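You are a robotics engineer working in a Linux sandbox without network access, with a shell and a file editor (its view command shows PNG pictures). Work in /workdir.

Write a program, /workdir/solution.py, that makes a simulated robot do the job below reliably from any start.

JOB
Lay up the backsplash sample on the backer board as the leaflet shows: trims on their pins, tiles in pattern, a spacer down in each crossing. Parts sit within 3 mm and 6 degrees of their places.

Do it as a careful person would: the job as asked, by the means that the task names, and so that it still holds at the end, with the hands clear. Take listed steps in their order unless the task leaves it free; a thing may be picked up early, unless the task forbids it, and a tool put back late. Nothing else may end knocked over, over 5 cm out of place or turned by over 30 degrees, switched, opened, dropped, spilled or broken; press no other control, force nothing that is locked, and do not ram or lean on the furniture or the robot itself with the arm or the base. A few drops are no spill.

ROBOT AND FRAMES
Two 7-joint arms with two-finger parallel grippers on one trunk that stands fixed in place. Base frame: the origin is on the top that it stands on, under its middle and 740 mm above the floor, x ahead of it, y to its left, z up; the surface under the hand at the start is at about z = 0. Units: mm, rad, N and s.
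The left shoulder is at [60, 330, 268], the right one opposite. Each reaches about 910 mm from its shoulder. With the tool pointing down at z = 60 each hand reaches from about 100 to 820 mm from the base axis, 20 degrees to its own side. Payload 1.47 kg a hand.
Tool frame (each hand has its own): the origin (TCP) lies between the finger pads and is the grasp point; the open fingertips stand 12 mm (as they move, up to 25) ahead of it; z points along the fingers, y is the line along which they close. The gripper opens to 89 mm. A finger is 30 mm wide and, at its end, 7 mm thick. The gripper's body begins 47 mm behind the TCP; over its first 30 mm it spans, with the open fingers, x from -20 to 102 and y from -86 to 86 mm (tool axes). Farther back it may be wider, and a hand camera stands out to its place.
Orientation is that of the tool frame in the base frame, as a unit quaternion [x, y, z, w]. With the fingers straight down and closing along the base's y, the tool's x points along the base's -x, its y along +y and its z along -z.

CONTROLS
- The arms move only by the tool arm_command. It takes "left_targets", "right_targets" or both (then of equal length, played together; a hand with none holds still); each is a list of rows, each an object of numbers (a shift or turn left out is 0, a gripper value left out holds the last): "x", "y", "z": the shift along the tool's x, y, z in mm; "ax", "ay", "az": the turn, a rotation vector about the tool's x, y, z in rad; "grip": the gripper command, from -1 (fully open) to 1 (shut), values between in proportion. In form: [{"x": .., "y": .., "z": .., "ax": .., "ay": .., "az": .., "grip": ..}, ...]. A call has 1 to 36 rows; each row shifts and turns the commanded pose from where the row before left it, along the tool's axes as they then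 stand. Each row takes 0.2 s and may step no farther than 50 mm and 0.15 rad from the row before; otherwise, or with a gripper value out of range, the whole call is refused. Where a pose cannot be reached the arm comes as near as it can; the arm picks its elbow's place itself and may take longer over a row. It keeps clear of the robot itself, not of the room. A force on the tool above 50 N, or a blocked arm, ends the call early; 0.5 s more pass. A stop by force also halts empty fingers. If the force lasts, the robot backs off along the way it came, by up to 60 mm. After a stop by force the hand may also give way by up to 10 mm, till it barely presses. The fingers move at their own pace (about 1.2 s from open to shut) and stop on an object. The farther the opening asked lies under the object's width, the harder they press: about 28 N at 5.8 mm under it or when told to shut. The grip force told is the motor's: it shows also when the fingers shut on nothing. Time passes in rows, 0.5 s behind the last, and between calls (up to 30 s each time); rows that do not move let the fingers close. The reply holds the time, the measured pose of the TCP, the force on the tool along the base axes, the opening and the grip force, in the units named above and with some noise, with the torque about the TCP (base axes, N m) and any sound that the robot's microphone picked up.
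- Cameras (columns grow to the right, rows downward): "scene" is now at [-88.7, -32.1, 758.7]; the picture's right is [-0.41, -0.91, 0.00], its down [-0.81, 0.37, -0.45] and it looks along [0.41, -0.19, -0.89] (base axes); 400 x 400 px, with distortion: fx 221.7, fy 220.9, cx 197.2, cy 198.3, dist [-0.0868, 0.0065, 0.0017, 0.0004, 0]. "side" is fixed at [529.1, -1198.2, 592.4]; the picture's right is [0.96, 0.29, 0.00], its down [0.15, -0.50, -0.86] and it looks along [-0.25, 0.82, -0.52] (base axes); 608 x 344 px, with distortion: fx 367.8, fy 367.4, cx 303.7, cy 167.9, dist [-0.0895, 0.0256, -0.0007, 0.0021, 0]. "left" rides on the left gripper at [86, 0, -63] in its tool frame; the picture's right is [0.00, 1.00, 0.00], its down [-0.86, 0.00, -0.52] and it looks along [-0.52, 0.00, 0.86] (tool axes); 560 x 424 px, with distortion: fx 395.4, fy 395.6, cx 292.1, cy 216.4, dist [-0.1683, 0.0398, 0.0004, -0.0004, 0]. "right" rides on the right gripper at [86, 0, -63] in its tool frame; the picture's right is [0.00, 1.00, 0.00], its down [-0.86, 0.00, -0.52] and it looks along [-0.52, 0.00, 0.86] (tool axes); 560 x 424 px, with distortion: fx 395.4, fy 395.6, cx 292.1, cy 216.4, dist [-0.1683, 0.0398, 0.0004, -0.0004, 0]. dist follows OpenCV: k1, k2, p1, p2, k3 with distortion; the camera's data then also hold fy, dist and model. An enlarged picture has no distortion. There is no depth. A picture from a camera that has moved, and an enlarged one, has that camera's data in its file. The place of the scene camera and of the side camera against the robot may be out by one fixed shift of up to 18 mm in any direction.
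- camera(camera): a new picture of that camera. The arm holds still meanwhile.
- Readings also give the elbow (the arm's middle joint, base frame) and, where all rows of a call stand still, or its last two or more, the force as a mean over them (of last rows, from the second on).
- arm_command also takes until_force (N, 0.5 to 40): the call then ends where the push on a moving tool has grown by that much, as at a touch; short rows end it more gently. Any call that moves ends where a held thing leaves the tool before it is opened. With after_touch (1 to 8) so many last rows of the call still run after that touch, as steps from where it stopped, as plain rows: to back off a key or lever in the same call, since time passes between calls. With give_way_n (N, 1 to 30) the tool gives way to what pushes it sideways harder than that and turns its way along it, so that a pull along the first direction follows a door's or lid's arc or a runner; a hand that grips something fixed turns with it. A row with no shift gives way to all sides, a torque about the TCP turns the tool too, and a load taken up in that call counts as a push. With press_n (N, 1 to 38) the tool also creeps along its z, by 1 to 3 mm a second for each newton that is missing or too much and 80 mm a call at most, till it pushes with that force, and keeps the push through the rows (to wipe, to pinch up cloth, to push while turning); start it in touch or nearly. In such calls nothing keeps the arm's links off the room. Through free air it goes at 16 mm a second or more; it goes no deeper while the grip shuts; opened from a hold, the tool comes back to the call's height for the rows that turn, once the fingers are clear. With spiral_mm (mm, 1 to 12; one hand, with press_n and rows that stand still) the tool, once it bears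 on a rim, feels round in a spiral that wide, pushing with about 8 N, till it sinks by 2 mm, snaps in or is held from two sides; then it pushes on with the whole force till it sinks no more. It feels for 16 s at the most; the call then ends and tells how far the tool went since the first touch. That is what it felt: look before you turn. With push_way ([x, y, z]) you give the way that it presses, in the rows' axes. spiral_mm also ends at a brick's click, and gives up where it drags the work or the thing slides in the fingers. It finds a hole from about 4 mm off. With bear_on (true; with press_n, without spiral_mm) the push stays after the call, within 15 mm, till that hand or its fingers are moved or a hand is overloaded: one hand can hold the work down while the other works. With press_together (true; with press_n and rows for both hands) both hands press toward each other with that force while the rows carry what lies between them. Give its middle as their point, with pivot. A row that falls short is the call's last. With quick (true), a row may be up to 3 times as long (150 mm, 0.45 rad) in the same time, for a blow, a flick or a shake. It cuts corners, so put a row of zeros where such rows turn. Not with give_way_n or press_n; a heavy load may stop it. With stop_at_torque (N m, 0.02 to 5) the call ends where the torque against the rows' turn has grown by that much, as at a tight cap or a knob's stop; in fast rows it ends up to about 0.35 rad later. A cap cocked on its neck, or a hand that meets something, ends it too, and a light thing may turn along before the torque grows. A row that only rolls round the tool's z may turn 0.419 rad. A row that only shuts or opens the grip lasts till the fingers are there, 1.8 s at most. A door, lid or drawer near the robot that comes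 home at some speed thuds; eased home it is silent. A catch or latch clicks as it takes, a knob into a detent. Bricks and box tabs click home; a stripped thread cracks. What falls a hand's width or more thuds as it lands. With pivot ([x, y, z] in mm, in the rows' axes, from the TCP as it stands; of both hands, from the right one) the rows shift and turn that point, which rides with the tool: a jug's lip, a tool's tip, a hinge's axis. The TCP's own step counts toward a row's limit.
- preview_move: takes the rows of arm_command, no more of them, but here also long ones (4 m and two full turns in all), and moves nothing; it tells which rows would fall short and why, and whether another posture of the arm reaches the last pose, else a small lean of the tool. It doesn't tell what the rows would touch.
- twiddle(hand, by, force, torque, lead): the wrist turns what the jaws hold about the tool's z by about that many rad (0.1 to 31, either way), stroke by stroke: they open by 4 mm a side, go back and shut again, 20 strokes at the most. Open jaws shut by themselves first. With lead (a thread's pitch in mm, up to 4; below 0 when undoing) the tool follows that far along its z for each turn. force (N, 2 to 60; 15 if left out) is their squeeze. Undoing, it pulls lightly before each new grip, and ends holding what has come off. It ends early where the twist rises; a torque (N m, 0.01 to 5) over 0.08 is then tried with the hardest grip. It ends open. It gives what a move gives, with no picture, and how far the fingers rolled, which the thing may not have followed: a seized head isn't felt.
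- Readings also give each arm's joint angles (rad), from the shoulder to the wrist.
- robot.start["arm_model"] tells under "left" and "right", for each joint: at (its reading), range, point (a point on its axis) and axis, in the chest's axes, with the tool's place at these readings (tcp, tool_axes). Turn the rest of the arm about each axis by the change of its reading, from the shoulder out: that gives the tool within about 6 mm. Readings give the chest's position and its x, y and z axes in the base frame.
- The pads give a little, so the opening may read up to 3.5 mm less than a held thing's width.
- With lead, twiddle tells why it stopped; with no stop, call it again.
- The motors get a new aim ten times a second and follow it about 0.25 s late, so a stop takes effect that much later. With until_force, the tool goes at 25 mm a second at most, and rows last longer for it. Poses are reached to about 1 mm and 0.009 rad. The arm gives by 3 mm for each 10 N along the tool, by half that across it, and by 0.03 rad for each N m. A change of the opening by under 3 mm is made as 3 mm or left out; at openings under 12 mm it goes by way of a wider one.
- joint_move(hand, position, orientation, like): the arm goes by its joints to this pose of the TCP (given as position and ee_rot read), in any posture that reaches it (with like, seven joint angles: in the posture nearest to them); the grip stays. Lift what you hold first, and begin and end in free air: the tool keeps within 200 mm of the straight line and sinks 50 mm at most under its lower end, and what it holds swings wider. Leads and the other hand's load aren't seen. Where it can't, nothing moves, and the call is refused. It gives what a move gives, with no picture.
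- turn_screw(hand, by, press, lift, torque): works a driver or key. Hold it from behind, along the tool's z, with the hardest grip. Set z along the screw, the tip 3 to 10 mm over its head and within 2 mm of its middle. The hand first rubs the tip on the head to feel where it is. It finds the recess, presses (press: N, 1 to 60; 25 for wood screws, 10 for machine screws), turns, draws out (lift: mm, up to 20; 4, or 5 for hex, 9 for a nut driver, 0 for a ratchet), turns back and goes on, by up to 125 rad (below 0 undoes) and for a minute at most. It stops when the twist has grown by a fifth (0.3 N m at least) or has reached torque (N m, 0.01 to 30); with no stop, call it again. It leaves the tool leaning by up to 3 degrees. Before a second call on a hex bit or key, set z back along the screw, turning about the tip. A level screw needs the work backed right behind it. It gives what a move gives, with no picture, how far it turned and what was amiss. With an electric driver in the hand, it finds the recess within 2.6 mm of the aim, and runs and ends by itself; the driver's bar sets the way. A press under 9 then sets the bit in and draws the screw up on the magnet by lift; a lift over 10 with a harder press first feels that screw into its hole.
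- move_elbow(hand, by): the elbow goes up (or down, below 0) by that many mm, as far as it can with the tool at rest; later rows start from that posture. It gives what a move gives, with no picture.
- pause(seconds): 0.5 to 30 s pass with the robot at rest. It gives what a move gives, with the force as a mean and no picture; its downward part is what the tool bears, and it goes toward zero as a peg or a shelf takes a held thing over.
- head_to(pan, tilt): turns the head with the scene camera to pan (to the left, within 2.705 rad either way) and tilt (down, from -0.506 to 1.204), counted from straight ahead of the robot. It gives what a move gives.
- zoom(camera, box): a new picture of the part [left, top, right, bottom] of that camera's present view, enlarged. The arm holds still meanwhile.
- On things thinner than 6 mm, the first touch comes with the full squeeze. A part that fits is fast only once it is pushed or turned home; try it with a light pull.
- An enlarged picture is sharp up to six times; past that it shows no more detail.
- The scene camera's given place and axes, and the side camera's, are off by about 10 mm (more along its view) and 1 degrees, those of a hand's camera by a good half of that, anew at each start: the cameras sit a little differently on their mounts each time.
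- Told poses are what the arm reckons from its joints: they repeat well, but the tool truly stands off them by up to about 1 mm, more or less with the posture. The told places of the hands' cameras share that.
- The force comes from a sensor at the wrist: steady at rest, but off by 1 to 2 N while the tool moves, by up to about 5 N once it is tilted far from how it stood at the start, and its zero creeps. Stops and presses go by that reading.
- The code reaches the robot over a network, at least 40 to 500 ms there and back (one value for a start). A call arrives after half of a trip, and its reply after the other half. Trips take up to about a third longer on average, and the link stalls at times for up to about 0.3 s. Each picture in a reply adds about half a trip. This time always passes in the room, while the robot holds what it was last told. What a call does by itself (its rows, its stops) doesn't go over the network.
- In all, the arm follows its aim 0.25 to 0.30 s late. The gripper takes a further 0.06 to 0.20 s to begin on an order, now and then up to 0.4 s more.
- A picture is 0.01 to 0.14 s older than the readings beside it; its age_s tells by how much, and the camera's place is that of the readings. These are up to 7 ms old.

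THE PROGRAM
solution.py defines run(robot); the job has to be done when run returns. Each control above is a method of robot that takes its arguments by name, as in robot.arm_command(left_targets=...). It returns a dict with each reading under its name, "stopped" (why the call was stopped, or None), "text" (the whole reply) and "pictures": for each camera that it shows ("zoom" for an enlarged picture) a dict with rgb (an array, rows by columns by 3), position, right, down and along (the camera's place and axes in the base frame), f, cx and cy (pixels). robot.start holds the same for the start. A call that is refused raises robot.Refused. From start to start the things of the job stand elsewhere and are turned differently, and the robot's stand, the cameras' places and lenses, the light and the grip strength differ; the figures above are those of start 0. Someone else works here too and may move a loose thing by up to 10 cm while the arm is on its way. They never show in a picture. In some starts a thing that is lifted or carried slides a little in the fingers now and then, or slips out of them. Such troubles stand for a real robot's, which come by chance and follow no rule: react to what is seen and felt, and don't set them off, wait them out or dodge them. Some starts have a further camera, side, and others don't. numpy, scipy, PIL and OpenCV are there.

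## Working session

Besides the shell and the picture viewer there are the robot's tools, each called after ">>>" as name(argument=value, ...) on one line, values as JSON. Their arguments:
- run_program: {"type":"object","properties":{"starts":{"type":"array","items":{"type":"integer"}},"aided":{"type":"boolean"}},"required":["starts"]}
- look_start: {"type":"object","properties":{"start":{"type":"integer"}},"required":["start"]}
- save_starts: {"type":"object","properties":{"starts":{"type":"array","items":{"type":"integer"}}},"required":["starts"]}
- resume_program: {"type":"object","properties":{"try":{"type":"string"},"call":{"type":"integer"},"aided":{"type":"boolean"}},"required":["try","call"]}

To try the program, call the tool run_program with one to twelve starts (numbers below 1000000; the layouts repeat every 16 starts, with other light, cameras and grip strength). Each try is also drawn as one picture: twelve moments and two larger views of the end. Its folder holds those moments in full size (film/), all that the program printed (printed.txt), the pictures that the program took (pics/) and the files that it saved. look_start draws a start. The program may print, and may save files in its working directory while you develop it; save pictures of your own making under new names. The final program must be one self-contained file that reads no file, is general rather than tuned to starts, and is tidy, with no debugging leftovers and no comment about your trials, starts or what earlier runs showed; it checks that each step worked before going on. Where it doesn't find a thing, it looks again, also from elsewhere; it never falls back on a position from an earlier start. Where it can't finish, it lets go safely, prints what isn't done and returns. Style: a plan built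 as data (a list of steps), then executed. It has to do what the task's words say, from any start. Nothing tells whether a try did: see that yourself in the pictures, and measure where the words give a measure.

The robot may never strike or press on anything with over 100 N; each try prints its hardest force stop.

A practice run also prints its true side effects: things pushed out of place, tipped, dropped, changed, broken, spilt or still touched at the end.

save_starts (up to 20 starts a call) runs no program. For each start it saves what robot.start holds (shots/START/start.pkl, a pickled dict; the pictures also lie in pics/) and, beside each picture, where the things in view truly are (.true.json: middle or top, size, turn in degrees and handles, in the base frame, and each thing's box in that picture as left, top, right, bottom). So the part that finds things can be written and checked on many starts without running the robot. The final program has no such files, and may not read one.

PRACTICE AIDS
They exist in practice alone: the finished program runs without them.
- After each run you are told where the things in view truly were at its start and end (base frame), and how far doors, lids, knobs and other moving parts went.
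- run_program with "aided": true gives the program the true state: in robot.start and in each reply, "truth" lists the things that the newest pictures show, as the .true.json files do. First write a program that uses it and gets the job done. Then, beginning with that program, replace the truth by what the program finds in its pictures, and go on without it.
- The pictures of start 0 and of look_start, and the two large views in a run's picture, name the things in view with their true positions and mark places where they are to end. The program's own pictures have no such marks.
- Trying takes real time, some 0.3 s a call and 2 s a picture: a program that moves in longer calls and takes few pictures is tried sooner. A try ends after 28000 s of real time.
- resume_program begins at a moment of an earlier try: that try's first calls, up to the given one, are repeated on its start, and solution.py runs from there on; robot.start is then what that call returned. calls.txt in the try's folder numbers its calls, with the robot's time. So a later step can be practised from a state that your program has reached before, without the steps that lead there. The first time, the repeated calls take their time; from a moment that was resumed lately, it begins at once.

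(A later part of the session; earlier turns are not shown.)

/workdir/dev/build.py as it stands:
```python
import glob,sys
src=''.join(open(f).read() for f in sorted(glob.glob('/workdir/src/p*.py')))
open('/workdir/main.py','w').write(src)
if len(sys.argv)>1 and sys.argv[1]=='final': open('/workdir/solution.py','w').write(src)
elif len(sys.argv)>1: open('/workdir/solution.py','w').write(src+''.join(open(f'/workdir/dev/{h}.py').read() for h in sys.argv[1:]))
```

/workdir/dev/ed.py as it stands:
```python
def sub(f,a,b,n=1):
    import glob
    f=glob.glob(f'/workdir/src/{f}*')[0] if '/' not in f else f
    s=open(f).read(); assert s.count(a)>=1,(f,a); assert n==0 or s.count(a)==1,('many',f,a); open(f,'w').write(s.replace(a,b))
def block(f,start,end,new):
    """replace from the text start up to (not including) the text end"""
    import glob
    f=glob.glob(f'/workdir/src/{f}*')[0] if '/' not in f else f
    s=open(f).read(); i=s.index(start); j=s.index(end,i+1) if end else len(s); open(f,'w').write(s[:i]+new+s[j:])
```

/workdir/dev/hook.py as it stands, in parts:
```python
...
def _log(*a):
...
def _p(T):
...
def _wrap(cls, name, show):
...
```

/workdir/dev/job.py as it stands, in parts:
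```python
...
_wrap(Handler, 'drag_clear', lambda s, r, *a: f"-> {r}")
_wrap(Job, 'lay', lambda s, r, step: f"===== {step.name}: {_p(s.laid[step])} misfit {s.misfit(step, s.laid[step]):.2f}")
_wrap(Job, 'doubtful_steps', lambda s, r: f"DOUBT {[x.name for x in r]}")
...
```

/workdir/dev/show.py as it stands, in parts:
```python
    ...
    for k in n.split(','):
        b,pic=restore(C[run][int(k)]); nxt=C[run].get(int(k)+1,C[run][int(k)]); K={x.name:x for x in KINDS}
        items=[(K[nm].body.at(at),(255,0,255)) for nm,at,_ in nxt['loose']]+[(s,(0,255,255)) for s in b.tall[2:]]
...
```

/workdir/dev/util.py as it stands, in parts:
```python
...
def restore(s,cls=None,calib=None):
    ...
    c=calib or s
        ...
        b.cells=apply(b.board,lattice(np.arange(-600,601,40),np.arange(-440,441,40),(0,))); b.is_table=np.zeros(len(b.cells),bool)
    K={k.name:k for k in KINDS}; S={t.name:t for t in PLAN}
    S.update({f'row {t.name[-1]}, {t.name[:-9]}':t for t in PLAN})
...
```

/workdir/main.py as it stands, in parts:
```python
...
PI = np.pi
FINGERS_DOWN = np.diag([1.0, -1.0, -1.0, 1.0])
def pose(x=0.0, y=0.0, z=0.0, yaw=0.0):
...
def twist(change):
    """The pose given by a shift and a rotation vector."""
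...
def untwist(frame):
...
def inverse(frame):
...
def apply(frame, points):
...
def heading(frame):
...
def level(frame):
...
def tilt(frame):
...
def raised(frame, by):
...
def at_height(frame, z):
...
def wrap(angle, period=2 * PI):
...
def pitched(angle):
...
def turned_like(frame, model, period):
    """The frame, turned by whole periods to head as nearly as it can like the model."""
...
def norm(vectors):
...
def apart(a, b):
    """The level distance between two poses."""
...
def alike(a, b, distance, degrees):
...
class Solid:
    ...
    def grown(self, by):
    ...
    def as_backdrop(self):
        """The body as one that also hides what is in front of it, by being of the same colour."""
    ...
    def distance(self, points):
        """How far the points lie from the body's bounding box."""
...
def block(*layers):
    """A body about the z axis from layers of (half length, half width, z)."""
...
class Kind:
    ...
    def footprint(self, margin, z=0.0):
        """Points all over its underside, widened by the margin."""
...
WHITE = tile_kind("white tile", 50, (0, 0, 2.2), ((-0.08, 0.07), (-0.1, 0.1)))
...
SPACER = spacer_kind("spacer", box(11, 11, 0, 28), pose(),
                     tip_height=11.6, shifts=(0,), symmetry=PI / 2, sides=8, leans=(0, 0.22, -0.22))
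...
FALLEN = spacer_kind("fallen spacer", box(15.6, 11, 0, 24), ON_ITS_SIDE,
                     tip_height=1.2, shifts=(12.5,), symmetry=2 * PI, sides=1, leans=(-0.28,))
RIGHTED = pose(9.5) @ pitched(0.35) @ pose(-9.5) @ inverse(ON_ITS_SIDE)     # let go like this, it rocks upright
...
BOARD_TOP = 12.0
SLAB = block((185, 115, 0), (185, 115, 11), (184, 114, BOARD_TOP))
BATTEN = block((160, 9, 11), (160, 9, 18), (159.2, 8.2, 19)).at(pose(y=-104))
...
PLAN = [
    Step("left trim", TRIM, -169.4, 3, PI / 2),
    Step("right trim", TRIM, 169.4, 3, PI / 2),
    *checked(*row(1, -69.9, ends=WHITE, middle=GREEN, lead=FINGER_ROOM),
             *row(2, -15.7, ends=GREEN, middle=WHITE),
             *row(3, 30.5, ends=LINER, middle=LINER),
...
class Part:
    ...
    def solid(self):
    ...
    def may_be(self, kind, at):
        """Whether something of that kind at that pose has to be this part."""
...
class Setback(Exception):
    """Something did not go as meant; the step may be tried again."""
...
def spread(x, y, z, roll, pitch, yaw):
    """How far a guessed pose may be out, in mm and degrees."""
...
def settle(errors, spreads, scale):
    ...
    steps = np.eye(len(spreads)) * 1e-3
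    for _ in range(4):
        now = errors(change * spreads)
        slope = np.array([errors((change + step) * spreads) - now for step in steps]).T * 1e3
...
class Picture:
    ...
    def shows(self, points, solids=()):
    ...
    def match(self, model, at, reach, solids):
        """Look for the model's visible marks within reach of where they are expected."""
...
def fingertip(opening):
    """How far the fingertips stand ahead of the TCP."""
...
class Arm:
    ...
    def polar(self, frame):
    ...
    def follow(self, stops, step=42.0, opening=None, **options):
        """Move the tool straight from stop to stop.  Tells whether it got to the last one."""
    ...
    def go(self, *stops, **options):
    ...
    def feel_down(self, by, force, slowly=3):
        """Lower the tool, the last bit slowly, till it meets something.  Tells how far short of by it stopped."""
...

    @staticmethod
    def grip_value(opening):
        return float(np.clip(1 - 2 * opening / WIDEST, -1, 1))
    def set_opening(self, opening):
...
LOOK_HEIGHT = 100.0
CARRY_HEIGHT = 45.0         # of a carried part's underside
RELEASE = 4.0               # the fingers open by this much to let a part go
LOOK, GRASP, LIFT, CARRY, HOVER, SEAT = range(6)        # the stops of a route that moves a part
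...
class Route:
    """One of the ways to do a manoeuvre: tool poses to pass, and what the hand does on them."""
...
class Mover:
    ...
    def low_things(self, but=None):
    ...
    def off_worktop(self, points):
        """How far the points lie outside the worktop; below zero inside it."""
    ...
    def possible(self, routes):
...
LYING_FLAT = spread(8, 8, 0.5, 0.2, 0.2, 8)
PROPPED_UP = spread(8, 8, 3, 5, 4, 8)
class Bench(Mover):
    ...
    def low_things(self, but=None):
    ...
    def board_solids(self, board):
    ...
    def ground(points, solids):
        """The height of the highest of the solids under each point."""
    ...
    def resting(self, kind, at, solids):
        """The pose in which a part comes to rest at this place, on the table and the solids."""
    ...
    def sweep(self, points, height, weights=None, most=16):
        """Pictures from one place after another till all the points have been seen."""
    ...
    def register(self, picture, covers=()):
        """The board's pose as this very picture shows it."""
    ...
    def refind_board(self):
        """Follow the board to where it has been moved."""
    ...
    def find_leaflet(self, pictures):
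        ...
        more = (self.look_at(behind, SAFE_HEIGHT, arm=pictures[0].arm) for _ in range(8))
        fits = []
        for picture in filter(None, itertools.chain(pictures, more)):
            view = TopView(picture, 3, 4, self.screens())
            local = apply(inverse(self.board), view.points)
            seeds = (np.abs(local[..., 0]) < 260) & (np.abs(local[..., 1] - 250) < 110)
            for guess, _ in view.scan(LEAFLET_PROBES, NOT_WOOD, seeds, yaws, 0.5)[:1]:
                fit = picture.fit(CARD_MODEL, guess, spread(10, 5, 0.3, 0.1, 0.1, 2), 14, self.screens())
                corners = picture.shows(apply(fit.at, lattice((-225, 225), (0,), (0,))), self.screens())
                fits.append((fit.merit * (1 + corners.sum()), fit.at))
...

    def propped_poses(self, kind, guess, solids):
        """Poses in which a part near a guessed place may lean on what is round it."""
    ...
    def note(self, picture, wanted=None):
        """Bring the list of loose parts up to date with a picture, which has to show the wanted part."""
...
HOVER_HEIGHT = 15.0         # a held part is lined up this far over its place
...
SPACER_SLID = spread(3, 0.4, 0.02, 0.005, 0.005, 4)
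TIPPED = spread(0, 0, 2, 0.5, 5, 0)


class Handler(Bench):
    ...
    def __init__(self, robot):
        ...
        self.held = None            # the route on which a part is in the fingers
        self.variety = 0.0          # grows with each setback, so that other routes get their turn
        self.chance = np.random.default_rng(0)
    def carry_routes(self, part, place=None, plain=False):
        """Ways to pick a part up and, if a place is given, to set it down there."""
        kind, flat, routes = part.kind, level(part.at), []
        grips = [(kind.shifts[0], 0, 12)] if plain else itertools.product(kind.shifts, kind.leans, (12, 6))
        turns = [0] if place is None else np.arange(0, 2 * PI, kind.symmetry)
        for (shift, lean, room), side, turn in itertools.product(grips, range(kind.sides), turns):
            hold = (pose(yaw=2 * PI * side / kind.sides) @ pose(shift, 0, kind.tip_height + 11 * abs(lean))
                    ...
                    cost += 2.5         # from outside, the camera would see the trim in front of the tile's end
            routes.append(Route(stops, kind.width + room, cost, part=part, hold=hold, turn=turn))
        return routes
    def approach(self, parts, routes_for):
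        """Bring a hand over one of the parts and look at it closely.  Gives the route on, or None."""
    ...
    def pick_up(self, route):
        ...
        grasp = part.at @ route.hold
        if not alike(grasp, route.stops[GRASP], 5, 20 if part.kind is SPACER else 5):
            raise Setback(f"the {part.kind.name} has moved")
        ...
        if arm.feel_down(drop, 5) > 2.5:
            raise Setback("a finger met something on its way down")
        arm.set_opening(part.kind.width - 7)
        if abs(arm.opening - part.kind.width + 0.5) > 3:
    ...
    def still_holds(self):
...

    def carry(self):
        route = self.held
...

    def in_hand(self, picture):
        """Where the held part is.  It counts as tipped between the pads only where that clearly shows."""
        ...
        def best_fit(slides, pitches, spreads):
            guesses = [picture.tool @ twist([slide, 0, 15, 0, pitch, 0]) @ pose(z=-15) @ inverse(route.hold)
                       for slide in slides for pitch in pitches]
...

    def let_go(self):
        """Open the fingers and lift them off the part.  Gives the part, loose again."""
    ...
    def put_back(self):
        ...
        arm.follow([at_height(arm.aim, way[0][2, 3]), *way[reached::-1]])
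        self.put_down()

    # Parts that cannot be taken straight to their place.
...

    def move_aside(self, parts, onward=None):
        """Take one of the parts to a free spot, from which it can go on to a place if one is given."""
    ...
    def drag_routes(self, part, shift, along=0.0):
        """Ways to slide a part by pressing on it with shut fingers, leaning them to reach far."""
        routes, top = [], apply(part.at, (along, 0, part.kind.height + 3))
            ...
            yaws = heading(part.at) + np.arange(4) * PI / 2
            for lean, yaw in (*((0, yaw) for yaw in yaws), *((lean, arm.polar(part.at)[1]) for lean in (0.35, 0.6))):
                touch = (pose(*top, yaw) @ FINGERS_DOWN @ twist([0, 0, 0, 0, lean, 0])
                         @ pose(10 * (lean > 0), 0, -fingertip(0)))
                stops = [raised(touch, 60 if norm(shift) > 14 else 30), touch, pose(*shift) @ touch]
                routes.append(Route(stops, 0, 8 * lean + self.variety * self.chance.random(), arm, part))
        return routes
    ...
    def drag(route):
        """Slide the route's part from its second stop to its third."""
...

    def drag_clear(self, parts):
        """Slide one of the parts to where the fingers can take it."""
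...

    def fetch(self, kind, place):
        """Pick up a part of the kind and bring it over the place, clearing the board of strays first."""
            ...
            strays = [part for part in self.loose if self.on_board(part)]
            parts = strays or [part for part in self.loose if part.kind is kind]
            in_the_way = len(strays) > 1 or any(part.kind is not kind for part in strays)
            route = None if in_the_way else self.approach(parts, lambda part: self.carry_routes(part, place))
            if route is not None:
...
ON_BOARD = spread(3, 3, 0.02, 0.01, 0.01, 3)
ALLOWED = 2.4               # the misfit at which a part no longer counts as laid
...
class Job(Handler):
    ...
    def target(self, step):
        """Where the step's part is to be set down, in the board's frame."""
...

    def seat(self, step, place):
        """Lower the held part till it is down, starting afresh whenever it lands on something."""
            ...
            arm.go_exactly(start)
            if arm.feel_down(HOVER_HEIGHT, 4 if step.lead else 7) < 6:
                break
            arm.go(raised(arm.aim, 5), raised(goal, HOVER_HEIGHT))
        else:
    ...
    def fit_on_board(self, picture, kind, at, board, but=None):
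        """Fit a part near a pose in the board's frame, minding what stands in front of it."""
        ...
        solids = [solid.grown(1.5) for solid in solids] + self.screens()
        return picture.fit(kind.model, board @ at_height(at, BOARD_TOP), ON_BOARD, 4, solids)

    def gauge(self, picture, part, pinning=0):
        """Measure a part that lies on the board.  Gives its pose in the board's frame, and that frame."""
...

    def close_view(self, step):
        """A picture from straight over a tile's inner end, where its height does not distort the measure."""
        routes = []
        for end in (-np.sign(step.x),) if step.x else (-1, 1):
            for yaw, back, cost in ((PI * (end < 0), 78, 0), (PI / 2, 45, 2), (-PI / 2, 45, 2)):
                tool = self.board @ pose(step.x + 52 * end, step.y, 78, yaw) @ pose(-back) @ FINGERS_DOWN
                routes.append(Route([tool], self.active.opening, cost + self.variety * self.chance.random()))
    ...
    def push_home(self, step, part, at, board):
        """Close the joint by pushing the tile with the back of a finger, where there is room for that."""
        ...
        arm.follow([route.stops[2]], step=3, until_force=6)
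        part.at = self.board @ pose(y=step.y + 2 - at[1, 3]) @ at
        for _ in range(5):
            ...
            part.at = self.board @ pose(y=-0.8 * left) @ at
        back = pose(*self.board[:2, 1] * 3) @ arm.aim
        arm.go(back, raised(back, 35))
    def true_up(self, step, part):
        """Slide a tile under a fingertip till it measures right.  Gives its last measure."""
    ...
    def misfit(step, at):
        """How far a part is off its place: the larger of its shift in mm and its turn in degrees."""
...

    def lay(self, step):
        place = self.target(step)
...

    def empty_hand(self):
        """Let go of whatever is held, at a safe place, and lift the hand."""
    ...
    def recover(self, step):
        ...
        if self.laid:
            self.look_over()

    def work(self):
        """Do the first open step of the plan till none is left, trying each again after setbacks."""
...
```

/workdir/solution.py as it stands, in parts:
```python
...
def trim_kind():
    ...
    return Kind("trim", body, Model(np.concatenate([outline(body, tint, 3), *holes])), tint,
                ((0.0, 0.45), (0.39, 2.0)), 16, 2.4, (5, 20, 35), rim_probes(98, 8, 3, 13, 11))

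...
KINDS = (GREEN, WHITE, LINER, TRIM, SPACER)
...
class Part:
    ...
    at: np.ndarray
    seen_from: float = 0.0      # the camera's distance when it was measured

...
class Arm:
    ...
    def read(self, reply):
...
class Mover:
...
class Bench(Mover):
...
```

```bash
cd /workdir; cat > /tmp/e7.py <<'E'
import sys; sys.path.insert(0,'/workdir/dev')
from ed import *
block('p6','''    def propped_poses(self''','''    @staticmethod
    def has_colour''','''    def surroundings(self, kind, guess):
        """The board and the parts other than the one of this kind at the guess; the latter also by themselves."""
        others = [part for part in self.loose if not part.may_be(kind, guess)]
        others += [Part(step.kind, self.board @ at) for step, at in self.laid.items()]
        return [SLAB.at(self.board), BATTEN.at(self.board), *(part.solid for part in others)], others

    def sound_fit(self, picture, kind, guess, starts, spreads, known):
        """The best fit from the starts that is well seen, rests on something and has the kind's colour."""
        solids, others = self.surroundings(kind, guess)
        screens = self.screens() + solids
        twins = [part.solid.grown(1.5).as_backdrop() for part in others if part.kind.hue == kind.hue]
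        sight = apply(guess, (0, 0, kind.height)) - picture.eye
        starts = [pose(*sight[:2] * (start - guess)[2, 3] / sight[2]) @ start for start in starts]
        for fit in sorted((picture.fit(kind.model, start, spreads, 7, screens + twins) for start in starts),
                          key=lambda each: -each.merit):
            if fit.hits < 18 or fit.pinning < 3 or fit.support < (0.55 if fit.at[2, 3] < 1.5 or known else 0.65):
                continue
            underside = apply(fit.at, kind.footprint(-3))
            sunk = (self.ground(underside, self.board_solids(self.board)) - underside[:, 2]).max()
            afloat = (underside[:, 2] - self.ground(underside, solids)).min()
            if (sunk < (11 if kind is SPACER else 4) and afloat < 4
                    and (known and kind is not WHITE or self.has_colour(picture, kind, fit.at, screens))):
                return fit
        return None

    def propped_poses(self, kind, guess, solids):
        """Poses in which a part near a guessed place may lean on what is round it."""
        if tilt(guess) > 0.02:
            yield guess
        if np.ptp(self.ground(apply(level(guess), kind.footprint(15)), solids)) > 1:
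            rest = self.resting(kind, guess, solids)
            yield rest
            for roll, pitch in ((0.25, 0), (0.5, 0), (0, 0.15), (0.25, 0.15), (0.25, -0.15)):
                middle = at_height(level(guess), max(np.sin([abs(pitch), roll]) @ kind.body.half[:2], rest[2, 3]))
                yield from (middle @ twist([0, 0, 0, side * roll, side * pitch, 0]) for side in (-1, 1))

    def measure(self, picture, kind, guess, known):
        """Fit a loose part near a guess.  It counts as propped or fallen only where that clearly shows."""
        def fit_from(as_kind, changes):
            starts = [at_height(level(guess), floor) @ change for floor in floors for change in changes]
            return self.sound_fit(picture, as_kind, guess, starts, LYING_FLAT, known)

        solids = self.surroundings(kind, guess)[0]
        heights = self.ground(apply(level(guess), kind.footprint(-2)), solids).round()
        floors = {heights.min(), np.median(heights)} if kind.is_spacer else {heights.min()}
        kind = SPACER if kind.is_spacer else kind
        fit = fit_from(kind, [pose(yaw=k * PI / 10) for k in range(5 if kind is SPACER else 1)])
        if kind is not SPACER and (fit is None or fit.pinning < 8):         # its ends may lie out of reach
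            fit = fit_from(kind, [pose(x) for x in range(-36, 37, 12)])
        if fit is None or fit.support < 0.88:
            if kind is SPACER:
                odd = fit_from(FALLEN, [pose(yaw=k * PI / 6) for k in range(12)])
            else:
                odd = self.sound_fit(picture, kind, guess, self.propped_poses(kind, guess, solids), PROPPED_UP, known)
            if odd and (fit is None or odd.support > fit.support + 0.12):
                if kind is not SPACER:
                    return Part(kind, odd.at, norm(odd.at[:3, 3] - picture.eye))
                kind, fit = FALLEN, odd
        if fit is None:
            return None
        floor = min(floors, key=lambda z: abs(z - fit.at[2, 3]))
        return Part(kind, at_height(level(fit.at), floor), norm(fit.at[:3, 3] - picture.eye))

''')
# ---- p7
sub('p7','''        self.variety = 0.0 ''','''        self.snags = []             # grasps on the way to which a finger met something unseen
        self.variety = 0.0 ''')
block('p7','''        for (shift, lean, room), side, turn in''','''            routes.append(Route(stops, kind.width''','''        tip_height = kind.tip_height + 2.5 * (tilt(part.at) > 0.02)
        for (shift, lean, room), side, turn in itertools.product(grips, range(kind.sides), turns):
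            hold = (pose(yaw=2 * PI * side / kind.sides) @ pose(shift, 0, tip_height + 11 * abs(lean))
                    @ FINGERS_DOWN @ pitched(lean) @ pose(z=-fingertip(kind.width)))
            if any(alike(part.at @ hold, snag, 12, 25) for snag in self.snags):
                continue
            stops = [at_height(flat @ hold, LOOK_HEIGHT + flat[2, 3]), part.at @ hold,
                     at_height(flat, CARRY_HEIGHT) @ hold]
            cost = abs(shift) / 10 + 40 * abs(lean) + (12 - room) / 3 + self.variety * self.chance.random()
            if place is not None:
                above = at_height(place @ pose(yaw=turn), CARRY_HEIGHT)
                end = place @ pose(yaw=turn) @ (RIGHTED if kind is FALLEN else pose())
                stops += [above @ hold, raised(end, HOVER_HEIGHT) @ hold, end @ hold]
                cost += apart(flat, end) / 300 + abs(wrap(heading(above) - heading(flat))) / 3
                if not kind.is_spacer and (end @ hold)[:2, 0] @ (end - self.board)[:2, 3] > 50:
                    cost += 2.5         # from outside, the camera would see the trim in front of the tile's end
''')
sub('p7','''[(kind.shifts[0], 0, 12)] if plain''','''[(kind.shifts[0], kind.leans[0], 12)] if plain''')
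sub('p7','''20 if part.kind is SPACER else 5):''','''20 if part.kind.is_spacer else 5):''')
sub('p7','''            raise Setback("a finger met something on its way down")
        arm.set_opening(part.kind.width - 7)''','''            self.snags += [grasp, grasp @ pose(yaw=PI)]
            raise Setback("a finger met something on its way down")
        arm.set_opening(part.kind.width - 7)''')
sub('p7','''picture.tool @ twist([slide, 0, 15, 0, pitch, 0]) @ pose(z=-15)''','''picture.tool @ pose(slide, 0, 15) @ pitched(pitch) @ pose(z=-15)''')
block('p7','''    def carry(self):''','''    def in_hand(''','''    def check_hold(self):
        if not self.still_holds():
            raise Setback(f"the {self.held.part.kind.name} slipped out")

    def carry(self):
        route = self.held
        route.arm.go(*route.legs[LIFT], route.stops[LIFT], *route.legs[CARRY], route.stops[CARRY], *route.legs[HOVER])
        self.check_hold()

''')
block('p7','''    def let_go(self):''','''    def move_aside(''','''    def let_go(self, at):
        """Open the fingers and lift them off the part, which is left at about that pose.  Gives the part."""
        arm, kind = self.held.arm, self.held.part.kind
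        arm.set_opening(kind.width + RELEASE)
        self.held = None
        self.loose.append(Part(SPACER if kind is FALLEN and tilt(arm.tool) > 0.7 else kind, at))
        arm.go(raised(arm.aim, 24))
        return self.loose[-1]

    def put_down(self, at):
        """Lower the held part onto whatever is under it, which is expected at that pose."""
        route, arm = self.held, self.held.arm
        end = at @ RIGHTED if tilt(arm.aim) > 0.7 else at
        arm.feel_down((arm.aim - end @ route.hold)[2, 3] + 4, 3, slowly=9)
        self.let_go(at)

    def put_back(self):
        """Return the held part along its way to where it lay."""
        route, arm = self.held, self.held.arm
        way = [route.stops[LIFT], *route.legs[CARRY]]
        reached = np.argmin([apart(arm.aim, each) + 50 * norm(untwist(inverse(arm.aim) @ each)[3:]) for each in way])
        arm.follow([at_height(arm.aim, way[0][2, 3]), *way[reached::-1]])
        self.put_down(self.resting(route.part.kind, arm.tool @ inverse(route.hold), self.low_things()))

    # Parts that cannot be taken straight to their place.

    def free_spots(self, part, near):
        """Poses on the bare table where the part has room, the nearest first."""
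        cells, solids = self.cells[self.off_worktop(self.cells) < -35], self.low_things(part) + self.screens()
        around = part.kind.footprint(22, 1)
        for cell in cells[np.argsort(norm(cells - near))]:
            if self.is_table[norm(self.cells - cell) < part.kind.body.half[0] + 10].all():
                for turn in np.arange(0, part.kind.symmetry, PI / 4):
                    spot = pose(*cell, heading(self.board) + turn)
                    if all(solid.distance(apply(spot, around)).min() > 0 for solid in solids):
                        yield spot

''')
sub('p7','''                    self.put_down()
''','''                    self.put_down(spot)
''')
block('p7','''            for lean, yaw in (*((0, yaw)''','''                stops = [raised(touch, 60''','''            for lean, yaw in (*((0, yaw) for yaw in yaws), *((lean, arm.polar(part.at)[1]) for lean in DRAG_LEANS)):
                touch = pose(*top, yaw) @ FINGERS_DOWN @ pitched(lean) @ pose(10 * np.sign(lean), 0, -fingertip(0))
''')
sub('p7','8 * lean + self','8 * abs(lean) + self')
sub('p7','''leaning them to reach far."""''','''leaning them to reach far or near."""''')
sub('p7','''TIPPED = spread(0, 0, 2, 0.5, 5, 0)
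''','''TIPPED = spread(0, 0, 2, 0.5, 5, 0)
DRAG_LEANS = (-0.35, 0.35, 0.6)
''')
block('p7','''    def drag_clear(self, parts):''','''    def fetch(''','''    def slid(self, part, shift):
        """The part as it would lie after sliding that far, or None if it would run into something."""
        solids, at, count = self.low_things(part), part.at, int(norm(shift) / 8) + 1
        rim = part.kind.footprint(-1 if norm(shift) < 40 else 4)

        def overlap(frame):
            points = apply(frame, rim)
            screened = any(solid.distance(points).min() == 0 for solid in self.screens())
            return np.inf if screened else (self.ground(points, solids) - points[:, 2]).clip(2).sum() - 2 * len(rim)

        for _ in range(count):
            moved = pose(*shift / count) @ at
            if overlap(moved) > overlap(at) + 1:
                return None
            at = self.resting(part.kind, moved, solids)
        return Part(part.kind, at)

    def drag_clear(self, parts):
        """Slide one of the parts to where it lies flat and the fingers can take it."""
        for length, part in itertools.product((16, 30, 45, 70, 100, 150), parts):
            for bearing in heading(part.at) + PI / 2 + np.arange(16) * PI / 8:
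                shift = length * np.array([np.cos(bearing), np.sin(bearing)])
                short_of_it = self.slid(part, shift) and self.slid(part, 0.75 * shift)
                if (not short_of_it or tilt(short_of_it.at) > 0.02 or not self.possible(
                        [replace(route, part=part) for route in self.carry_routes(short_of_it, plain=True)])):
                    continue
                route = self.approach([part], lambda each, shift=shift: self.drag_routes(each, shift))
                if route is not None:
                    self.drag(route)
                    part.at = self.resting(part.kind, part.at, self.low_things(part))
                    self.note(route.arm.picture(), part)
                    return True
        return False

''')
sub('p7','''            parts = strays or [part for part in self.loose if part.kind is kind]
            in_the_way = len(strays) > 1 or any(part.kind is not kind for part in strays)
''','''            parts = (strays or [part for part in self.loose if part.kind is kind]
                     or [part for part in self.loose if part.kind.hue == kind.hue])
            in_the_way = len(strays) > 1 or any(part.kind is not kind for part in parts)
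''')
# ---- p8
block('p8','''        for _ in range(4):
            picture = arm.picture()''','''    def seat(''','''        for _ in range(3):
            picture = arm.picture()
            at = self.in_hand(picture)
            board = self.register(picture, [kind.body.at(at)])
            seen = inverse(board) @ at
            seen = level(seen) if tilt(seen) < 0.035 else seen
            board = level(board)
            goal = board @ place @ pose(yaw=self.held.turn) @ inverse(seen) @ inverse(board) @ picture.tool
            if tilt(goal) > 0.36 or apart(goal, picture.tool) > 40:
                raise Setback(f"the {kind.name} has slid too far in the fingers")
            if alike(raised(goal, HOVER_HEIGHT), picture.tool, 3, 2):
                break
            arm.go(raised(goal, HOVER_HEIGHT))
        return goal

''')
block('p8','''            if arm.feel_down(HOVER_HEIGHT, 4 if''','''            arm.go(raised(arm.aim, 5)''','''            short = arm.feel_down(HOVER_HEIGHT, 4 if step.lead else 7)
            self.check_hold()
            if short < 7:
                break
''')
block('p8','''        return picture.fit(kind.model, board @ at_height''','''    def gauge(''','''        fits = []
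        for x, y in ((0, 0), (6, 0), (-6, 0), (0, 6), (0, -6)):
            fits.append(picture.fit(kind.model, board @ pose(x, y) @ at_height(at, BOARD_TOP), ON_BOARD, 4, solids))
            if fits[0].support > 0.85:
                break
        return max(fits, key=lambda fit: fit.merit - 4 * (fit is not fits[0]))

''')
block('p8','''    def close_view(self, step):''','''        for end in''','''    def close_view(self, step):
        """A picture from straight over a part's inner end, where its height does not distort the measure."""
        routes, half = [], step.kind.body.half[0] * (step.lead > 0)
''')
sub('p8','pose(step.x + 52 * end, step.y, 78, yaw)','pose(step.x + half * end, step.y, 78, yaw)')
block('p8','''        part.at = self.board @ pose(y=step.y + 2 - at[1, 3]) @ at''','''        back = pose(''','''        left = 2
        for _ in range(5):
            pushed = Part(step.kind, self.board @ pose(at[0, 3], step.y + left, BOARD_TOP))
            left = self.gauge(arm.picture(), pushed)[0][1, 3] - step.y
            if left < 0.5:
                break
            arm.follow([pose(*self.board[:2, 1] * -0.9 * left) @ arm.aim], step=2, until_force=6)
            left *= 0.2
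        part.at = self.board @ pose(at[0, 3], step.y + left, BOARD_TOP)
''')
block('p8','''    def lay(self, step):''','''    def empty_hand(''','''    def is_set_down(self, step, part):
        """Whether the part lies flat on the board at the step's place, or square and straight in front of it."""
        at = inverse(self.board) @ part.at
        lead = np.clip(at[1, 3] - step.y, 0, 2 * step.lead)
        return (part.kind is step.kind and abs(at[2, 3] - BOARD_TOP) < 2 and tilt(at) < 0.02
                and self.misfit(step, pose(y=-lead) @ at) < (7 if step.lead else 3.5))

    def finish(self, step, part, picture):
        """Measure a part that is set down and bring a tile home; then it counts as laid."""
        part.at = turned_like(part.at, self.board @ step.place, step.kind.symmetry)
        at, board = self.gauge(picture, part)
        if step.lead and self.is_set_down(step, part) and not self.is_locked(step):
            if at[1, 3] - step.y > 5:
                self.push_home(step, part, at, board)
            at = self.true_up(step, part)
        if self.misfit(step, at) > ALLOWED:
            raise Setback(f"the {step.name} is off its place")
        self.loose.remove(part)
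        self.laid[step] = at

    def lay(self, step):
        for part in self.loose:
            if self.variety < 3 and self.is_set_down(step, part):
                self.finish(step, part, self.close_view(step))
                return
        place = self.target(step)
        self.fetch(step.kind, self.board @ place)
        self.seat(step, place)
        self.finish(step, self.let_go(self.board @ place), self.active.picture())

    def is_locked(self, step):
        """Whether a spacer holds the step's tile, and hides its end."""
        return step.lead and any(other.kind is SPACER and abs(other.x - step.x) < 60 and abs(other.y - step.y) < 35
                                 for other in self.laid)

    def doubtful_steps(self):
        """The steps whose parts look shifted in some picture of the whole board, and right in none."""
        self.viewpoints, doubted, cleared = [], set(), set()
        for picture in self.sweep(apply(self.board, [at[:3, 3] for at in self.laid.values()]), 170, most=4):
            board = self.register(picture)
            self.note(picture)
            for step, at in self.laid.items():
                fit = self.fit_on_board(picture, step.kind, at, board, but=step)
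                shifted = self.misfit(step, inverse(board) @ fit.at) > max(2.2, self.misfit(step, at) + 0.7)
                if fit.support < 0.4 or shifted and not self.is_locked(step):
                    doubted.update([step] * (fit.match.in_view > 30))
                elif fit.hits > 20 and (fit.pinning > 3 or self.is_locked(step)):
                    cleared.add(step)
        return [step for step in PLAN if step in doubted - cleared]

    def look_over(self):
        """Check what is laid and not covered.  A tile that has shifted is slid back."""
        try:
            steps = self.doubtful_steps()
        except Setback:
            self.refind_board()
            steps = self.doubtful_steps()
        for step in steps:
            part = Part(step.kind, self.board @ self.laid[step])
            over_it = apply(part.at, step.kind.footprint(0, step.kind.height + 3))
            if all(other.solid.distance(over_it).min() > 4 for other in self.loose):
                del self.laid[step]
                self.loose.append(part)
                self.finish(step, part, self.close_view(step))

''')
sub('p8','''                        self.look_over()
                troubled = False''','''                        self.look_over()
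                    self.snags = []
                troubled = False''')
E
python3 /tmp/e7.py; python3 dev/build.py; python3 -c "import main"; python3 -m pyflakes main.py 2>/dev/null | head; sed -n '/def true_up/,/def misfit/p' src/p8_job.py
```

```text
    def true_up(self, step, part):
        """Slide a tile under a fingertip till it measures right.  Gives its last measure."""
        for tolerance in (1.0, 1.1, 1.3, 1.6, 2.0, np.inf):
            at, _ = self.gauge(self.close_view(step), part, pinning=5)
            if self.misfit(step, at) < tolerance:
                return at
            askew = abs(wrap(heading(at))) > 0.02
            points = lattice((-36, 36) if askew else (0,), (0,), (0,))
            errors = apply(step.place, points) - apply(at, points)
            worst = norm(errors).argmax()
            route = self.enter(self.drag_routes(part, self.board[:2, :2] @ errors[worst, :2], points[worst, 0]))
            if route is None:
                return at
            self.drag(route)

    @staticmethod
    def misfit(step, at):
```

```bash
cd /workdir; cat > /tmp/e8.py <<'E'
import sys; sys.path.insert(0,'/workdir/dev')
from ed import *
sub('p2','''    seen_from: float = 0.0      #''','''    seen_from: float = np.inf   #''')
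sub('p2','16, 2.4, (5, 20, 35)','16, 1.2, (5, 20, 35)')
block('p7','''    def let_go(self, at):''','''    def put_back(self):''','''    def let_go(self, part):
        """Open the fingers and lift them off what they held, which is now that loose part."""
        arm = self.held.arm
        arm.set_opening(part.kind.width + RELEASE)
        self.held = None
        self.loose.append(part)
        arm.go(raised(arm.aim, 24))

    def put_down(self, part, tool):
        """Lower the held part onto whatever is under it, which is expected with the tool at that pose."""
        arm = self.held.arm
        arm.feel_down((arm.aim - tool)[2, 3] + 4, 3, slowly=9)
        self.let_go(part)

''')
sub('p7','''        self.put_down(self.resting(route.part.kind, arm.tool @ inverse(route.hold), self.low_things()))
''','''        at = self.resting(route.part.kind, arm.tool @ inverse(route.hold), self.low_things())
        self.put_down(Part(route.part.kind, at), at @ route.hold)
''')
sub('p7','''self.put_down(spot)''','''self.put_down(Part(SPACER if part.kind is FALLEN else part.kind, spot), route.stops[SEAT])''')
sub('p8','''        self.finish(step, self.let_go(self.board @ place), self.active.picture())
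''','''        part = Part(step.kind, self.board @ place)
        self.let_go(part)
        self.finish(step, part, self.active.picture())
''')
sub('p8','''            pushed = Part(step.kind, self.board @ pose(at[0, 3], step.y + left, BOARD_TOP))
            left = self.gauge(arm.picture(), pushed)''','''            part.at = self.board @ pose(at[0, 3], step.y + left, BOARD_TOP)
            left = self.gauge(arm.picture(), part)''')
sub('/workdir/dev/hook.py','''_wrap(Job, 'lay', ''','''_wrap(Job, 'finish', lambda s, r, step, *a: f"----- {step.name}")
_wrap(Bench, 'measure', lambda s, r, pic, kind, guess, known: f"ODD #{pic.n} {r.kind.name} {_p(inverse(s.board) @ r.at)}" if r and (r.kind is FALLEN or tilt(r.at) > 0.02) else None)
_wrap(Job, 'lay', ''')
sub('/workdir/dev/util.py','K={k.name:k for k in KINDS}','K={k.name:k for k in (*KINDS,FALLEN)}')
sub('/workdir/dev/show.py','K={x.name:x for x in KINDS}','K={x.name:x for x in (*KINDS,FALLEN)}')
E
python3 /tmp/e8.py; cat dev/job.py | head; cat > dev/fallen.py <<'E'


def _run(robot):
    job = Job(robot); job.survey(); rng = np.random.default_rng(int(job.board[0, 3] * 100))
    for n in range(4):
        try:
            parts = [p for p in job.loose if p.kind is SPACER]
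            route = job.approach([parts[rng.integers(len(parts))]], lambda part: job.carry_routes(part))
            if route is None: continue
            job.pick_up(route); arm = route.arm
            arm.go(route.stops[LIFT]); _log('INJECT knock')
            arm.follow([at_height(arm.aim @ pitched(0.75), 42)])
            arm.set_opening(40); job.held = None
            arm.follow([route.stops[LIFT]]); job.withdraw(arm)
            job.search([SPACER], arm.tool[:3, 3])
            for k in range(3):
                try:
                    fallen = [p for p in job.loose if p.kind is FALLEN] or [job.loose[-1]]
                    if fallen[0].kind is SPACER:
                        job.approach(fallen, lambda part: job.carry_routes(part)); break
                    if job.move_aside(fallen):
                        job.note(job.active.picture()); _log('RIGHTED?', job.loose[-1].kind.name)
                    else: job.drag_clear(fallen)
                except Setback:
                    job.empty_hand(); job.search([SPACER], arm.tool[:3, 3])
        except Setback:
            job.empty_hand()
    job.stand_clear()
E
python3 dev/build.py hook fallen; python3 -c "import ast;ast.parse(open('solution.py').read())"
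```

```text
def _truth(j, kindname=None, near=None):
    t = _S['last'].get('truth')
    if not t or near is None: return ''
    b = [x for x in t if x['name'] != 'backer board']
    if not b: return ''
    x = min(b, key=lambda x: norm(np.array(x['centre'][:2]) - near[:2, 3]))
    return f" TRUE {x['centre']} y{x['yaw']} t{x['tilt']}"
def _fit(f): return f"{f.hits}/{f.match.in_view} pin{f.pinning}"
_pf = Picture.fit
def _pf2(self, *a, **k):
Traceback (most recent call last):
  File "/tmp/e8.py", line 33, in <module>
    sub('/workdir/dev/hook.py','''_wrap(Job, 'lay', ''','''_wrap(Job, 'finish', lambda s, r, step, *a: f"----- {step.name}")
    ~~~^^^^^^^^^^^^^^^^^^^^^^^^^^^^^^^^^^^^^^^^^^^^^^^^^^^^^^^^^^^^^^^^^^^^^^^^^^^^^^^^^^^^^^^^^^^^^^^^^^^^^^^^^^^^^^^^^^^^^
    _wrap(Bench, 'measure', lambda s, r, pic, kind, guess, known: f"ODD #{pic.n} {r.kind.name} {_p(inverse(s.board) @ r.at)}" if r and (r.kind is FALLEN or tilt(r.at) > 0.02) else None)
    ^^^^^^^^^^^^^^^^^^^^^^^^^^^^^^^^^^^^^^^^^^^^^^^^^^^^^^^^^^^^^^^^^^^^^^^^^^^^^^^^^^^^^^^^^^^^^^^^^^^^^^^^^^^^^^^^^^^^^^^^^^^^^^^^^^^^^^^^^^^^^^^^^^^^^^^^^^^^^^^^^^^^^^^^^^^^^^^^^^^^^
    _wrap(Job, 'lay', ''')
    ^^^^^^^^^^^^^^^^^^^^^^
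  File "/workdir/dev/ed.py", line 4, in sub
    s=open(f).read(); assert s.count(a)>=1,(f,a); assert n==0 or s.count(a)==1,('many',f,a); open(f,'w').write(s.replace(a,b))
                             ^^^^^^^^^^^^^
AssertionError: ('/workdir/dev/hook.py', "_wrap(Job, 'lay', ")
```

>>> run_program(starts=[208,210,211,214])

```text
start 208: the program ran to its end; ended at 1155 s after 837 calls; force stops 0; side effects: none; picture: runs/016_start208/film.png
truly, at the start (base frame, mm): backer board middle [301.0, -274.0, 11.0], turned -91.0 degrees; edge trim middle [466.0, -729.0, 6.0], turned 75.0 degrees; edge trim middle [390.0, -641.0, 6.0], turned -98.0 degrees; wall tile middle [197.0, -677.0, 5.0], turned 45.0 degrees; wall tile middle [565.0, 188.0, 5.0], turned 39.0 degrees; wall tile middle [299.0, 120.0, 5.0], turned -84.0 degrees; wall tile middle [505.0, 5.0, 5.0], turned -139.0 degrees; wall tile middle [297.0, -14.0, 5.0], turned -99.0 degrees; wall tile middle [383.0, 140.0, 5.0], turned -82.0 degrees; liner tile middle [409.0, -542.0, 5.0], turned -86.0 degrees; liner tile middle [59.0, -472.0, 5.0], turned 44.0 degrees; liner tile middle [299.0, -547.0, 5.0], turned 150.0 degrees; wall tile middle [152.0, 182.0, 5.0], turned 108.0 degrees; wall tile middle [386.0, -1.0, 5.0], turned -106.0 degrees; wall tile middle [116.0, -33.0, 5.0], turned 180.0 degrees; cross spacer middle [115.0, -120.0, 14.0], turned 1.0 degrees
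truly, at the end (base frame, mm): backer board middle [301.0, -274.0, 11.0], turned -91.0 degrees; edge trim middle [301.0, -444.0, 19.0], turned 89.0 degrees; edge trim middle [308.0, -105.0, 19.0], turned -91.0 degrees; wall tile middle [229.0, -382.0, 17.0], turned 89.0 degrees; wall tile middle [378.0, -276.0, 17.0], turned 89.0 degrees; wall tile middle [285.0, -273.0, 17.0], turned -92.0 degrees; wall tile middle [283.0, -383.0, 17.0], turned -91.0 degrees; wall tile middle [234.0, -164.0, 17.0], turned -91.0 degrees; wall tile middle [288.0, -164.0, 17.0], turned -91.0 degrees; liner tile middle [335.0, -165.0, 17.0], turned -91.0 degrees; liner tile middle [332.0, -274.0, 17.0], turned 89.0 degrees; liner tile middle [330.0, -384.0, 17.0], turned 88.0 degrees; wall tile middle [376.0, -384.0, 17.0], turned -92.0 degrees; wall tile middle [231.0, -272.0, 17.0], turned -91.0 degrees; wall tile middle [381.0, -166.0, 17.0], turned 88.0 degrees; cross spacer middle [257.0, -327.0, 27.0], turned 0.0 degrees
The sample is laid up.

start 210: the program ran to its end; ended at 816 s after 590 calls; force stops 0; side effects: none; picture: runs/016_start210/film.png
truly, at the start (base frame, mm): backer board middle [307.0, -209.0, 11.0], turned -91.0 degrees; edge trim middle [340.0, -569.0, 6.0], turned -89.0 degrees; edge trim middle [269.0, -608.0, 6.0], turned 90.0 degrees; wall tile middle [245.0, -479.0, 5.0], turned -120.0 degrees; wall tile middle [448.0, 200.0, 5.0], turned -88.0 degrees; wall tile middle [298.0, 203.0, 5.0], turned -100.0 degrees; wall tile middle [563.0, 295.0, 5.0], turned 73.0 degrees; wall tile middle [279.0, 91.0, 5.0], turned 7.0 degrees; wall tile middle [375.0, 217.0, 5.0], turned -88.0 degrees; liner tile middle [462.0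, -505.0, 5.0], turned 18.0 degrees; liner tile middle [355.0, -472.0, 5.0], turned -96.0 degrees; liner tile middle [107.0, -457.0, 5.0], turned -94.0 degrees; wall tile middle [191.0, 261.0, 5.0], turned -68.0 degrees; wall tile middle [412.0, 68.0, 5.0], turned -64.0 degrees; wall tile middle [140.0, -22.0, 5.0], turned 89.0 degrees; cross spacer middle [472.0, -41.0, 14.0], turned -98.0 degrees
truly, at the end (base frame, mm): backer board middle [307.0, -209.0, 11.0], turned -91.0 degrees; edge trim middle [313.0, -39.0, 19.0], turned -91.0 degrees; edge trim middle [307.0, -378.0, 19.0], turned 89.0 degrees; wall tile middle [236.0, -316.0, 17.0], turned -91.0 degrees; wall tile middle [290.0, -316.0, 17.0], turned -91.0 degrees; wall tile middle [292.0, -208.0, 17.0], turned -91.0 degrees; wall tile middle [563.0, 295.0, 5.0], turned 73.0 degrees; wall tile middle [239.0, -99.0, 17.0], turned 89.0 degrees; wall tile middle [293.0, -100.0, 17.0], turned -91.0 degrees; liner tile middle [336.0, -316.0, 17.0], turned 89.0 degrees; liner tile middle [340.0, -101.0, 17.0], turned -91.0 degrees; liner tile middle [338.0, -209.0, 17.0], turned -91.0 degrees; wall tile middle [386.0, -102.0, 17.0], turned -91.0 degrees; wall tile middle [237.0, -206.0, 17.0], turned -91.0 degrees; wall tile middle [83.0, -5.0, 5.0], turned 93.0 degrees; cross spacer middle [472.0, -41.0, 14.0], turned -98.0 degrees
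Stopped: no white tile can be brought to its place.
Not done: right white tile of row 4; middle green tile of row 4; left spacer over row 1; right spacer over row 1; left spacer over row 2; right spacer over row 2; left spacer over row 3; right spacer over row 3

start 211: the program ran to its end; ended at 875 s after 695 calls; force stops 0; side effects: none; picture: runs/016_start211/film.png
truly, at the start (base frame, mm): backer board middle [312.0, -190.0, 11.0], turned -90.0 degrees; edge trim middle [357.0, -568.0, 6.0], turned 91.0 degrees; edge trim middle [316.0, -632.0, 6.0], turned 105.0 degrees; wall tile middle [162.0, -476.0, 5.0], turned 72.0 degrees; wall tile middle [508.0, 257.0, 5.0], turned 50.0 degrees; wall tile middle [351.0, 247.0, 5.0], turned -105.0 degrees; wall tile middle [211.0, 267.0, 5.0], turned -155.0 degrees; wall tile middle [291.0, 84.0, 5.0], turned -83.0 degrees; wall tile middle [600.0, 100.0, 5.0], turned 28.0 degrees; liner tile middle [388.0, -481.0, 5.0], turned -65.0 degrees; liner tile middle [515.0, -506.0, 5.0], turned 5.0 degrees; liner tile middle [280.0, -448.0, 5.0], turned -73.0 degrees; wall tile middle [117.0, 151.0, 5.0], turned -15.0 degrees; wall tile middle [390.0, 115.0, 5.0], turned -66.0 degrees; wall tile middle [130.0, 0.0, 5.0], turned 97.0 degrees; cross spacer middle [466.0, -81.0, 14.0], turned 149.0 degrees
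truly, at the end (base frame, mm): backer board middle [312.0, -190.0, 11.0], turned -90.0 degrees; edge trim middle [315.0, -20.0, 19.0], turned 90.0 degrees; edge trim middle [316.0, -359.0, 19.0], turned 90.0 degrees; wall tile middle [389.0, -299.0, 17.0], turned 90.0 degrees; wall tile middle [297.0, -299.0, 17.0], turned 90.0 degrees; wall tile middle [297.0, -190.0, 17.0], turned -90.0 degrees; wall tile middle [390.0, -189.0, 17.0], turned -91.0 degrees; wall tile middle [242.0, -82.0, 17.0], turned -90.0 degrees; wall tile middle [297.0, -81.0, 17.0], turned -90.0 degrees; liner tile middle [343.0, -81.0, 17.0], turned -90.0 degrees; liner tile middle [343.0, -190.0, 17.0], turned 90.0 degrees; liner tile middle [343.0, -298.0, 17.0], turned -90.0 degrees; wall tile middle [389.0, -81.0, 17.0], turned -90.0 degrees; wall tile middle [242.0, -190.0, 17.0], turned -90.0 degrees; wall tile middle [242.0, -298.0, 17.0], turned -90.0 degrees; cross spacer middle [324.0, -135.0, 27.0], turned 179.0 degrees
The sample is laid up.

start 214: the program ran to its end; ended at 1517 s after 963 calls; force stops 0; side effects: none; picture: runs/016_start214/film.png
truly, at the start (base frame, mm): backer board middle [316.0, -182.0, 11.0], turned -90.0 degrees; edge trim middle [374.0, -676.0, 6.0], turned 101.0 degrees; edge trim middle [358.0, -608.0, 6.0], turned -88.0 degrees; wall tile middle [180.0, -545.0, 5.0], turned 13.0 degrees; wall tile middle [445.0, 204.0, 5.0], turned -90.0 degrees; wall tile middle [296.0, 239.0, 5.0], turned -87.0 degrees; wall tile middle [225.0, 107.0, 5.0], turned -87.0 degrees; wall tile middle [108.0, -79.0, 5.0], turned 79.0 degrees; wall tile middle [377.0, 196.0, 5.0], turned -92.0 degrees; liner tile middle [463.0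, -499.0, 5.0], turned 143.0 degrees; liner tile middle [371.0, -462.0, 5.0], turned -94.0 degrees; liner tile middle [297.0, -488.0, 5.0], turned -109.0 degrees; wall tile middle [308.0, 72.0, 5.0], turned -93.0 degrees; wall tile middle [489.0, 98.0, 5.0], turned 166.0 degrees; wall tile middle [13.0, 134.0, 5.0], turned -78.0 degrees; cross spacer middle [508.0, 231.0, 14.0], turned 172.0 degrees
truly, at the end (base frame, mm): backer board middle [316.0, -182.0, 11.0], turned -90.0 degrees; edge trim middle [319.0, -351.0, 19.0], turned 89.0 degrees; edge trim middle [320.0, -12.0, 19.0], turned -91.0 degrees; wall tile middle [393.0, -74.0, 17.0], turned 89.0 degrees; wall tile middle [300.0, -290.0, 17.0], turned -90.0 degrees; wall tile middle [300.0, -182.0, 17.0], turned -90.0 degrees; wall tile middle [246.0, -181.0, 17.0], turned -91.0 degrees; wall tile middle [245.0, -290.0, 17.0], turned 90.0 degrees; wall tile middle [301.0, -73.0, 17.0], turned -90.0 degrees; liner tile middle [345.0, -182.0, 17.0], turned 90.0 degrees; liner tile middle [347.0, -74.0, 17.0], turned -90.0 degrees; liner tile middle [346.0, -290.0, 17.0], turned -90.0 degrees; wall tile middle [247.0, -73.0, 17.0], turned -90.0 degrees; wall tile middle [489.0, 98.0, 5.0], turned 166.0 degrees; wall tile middle [-25.0, 121.0, 5.0], turned -80.0 degrees; cross spacer middle [508.0, 231.0, 14.0], turned 172.0 degrees
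Stopped: no white tile can be brought to its place.
Not done: right white tile of row 4; middle green tile of row 4; left spacer over row 1; right spacer over row 1; left spacer over row 2; right spacer over row 2; left spacer over row 3; right spacer over row 3
```

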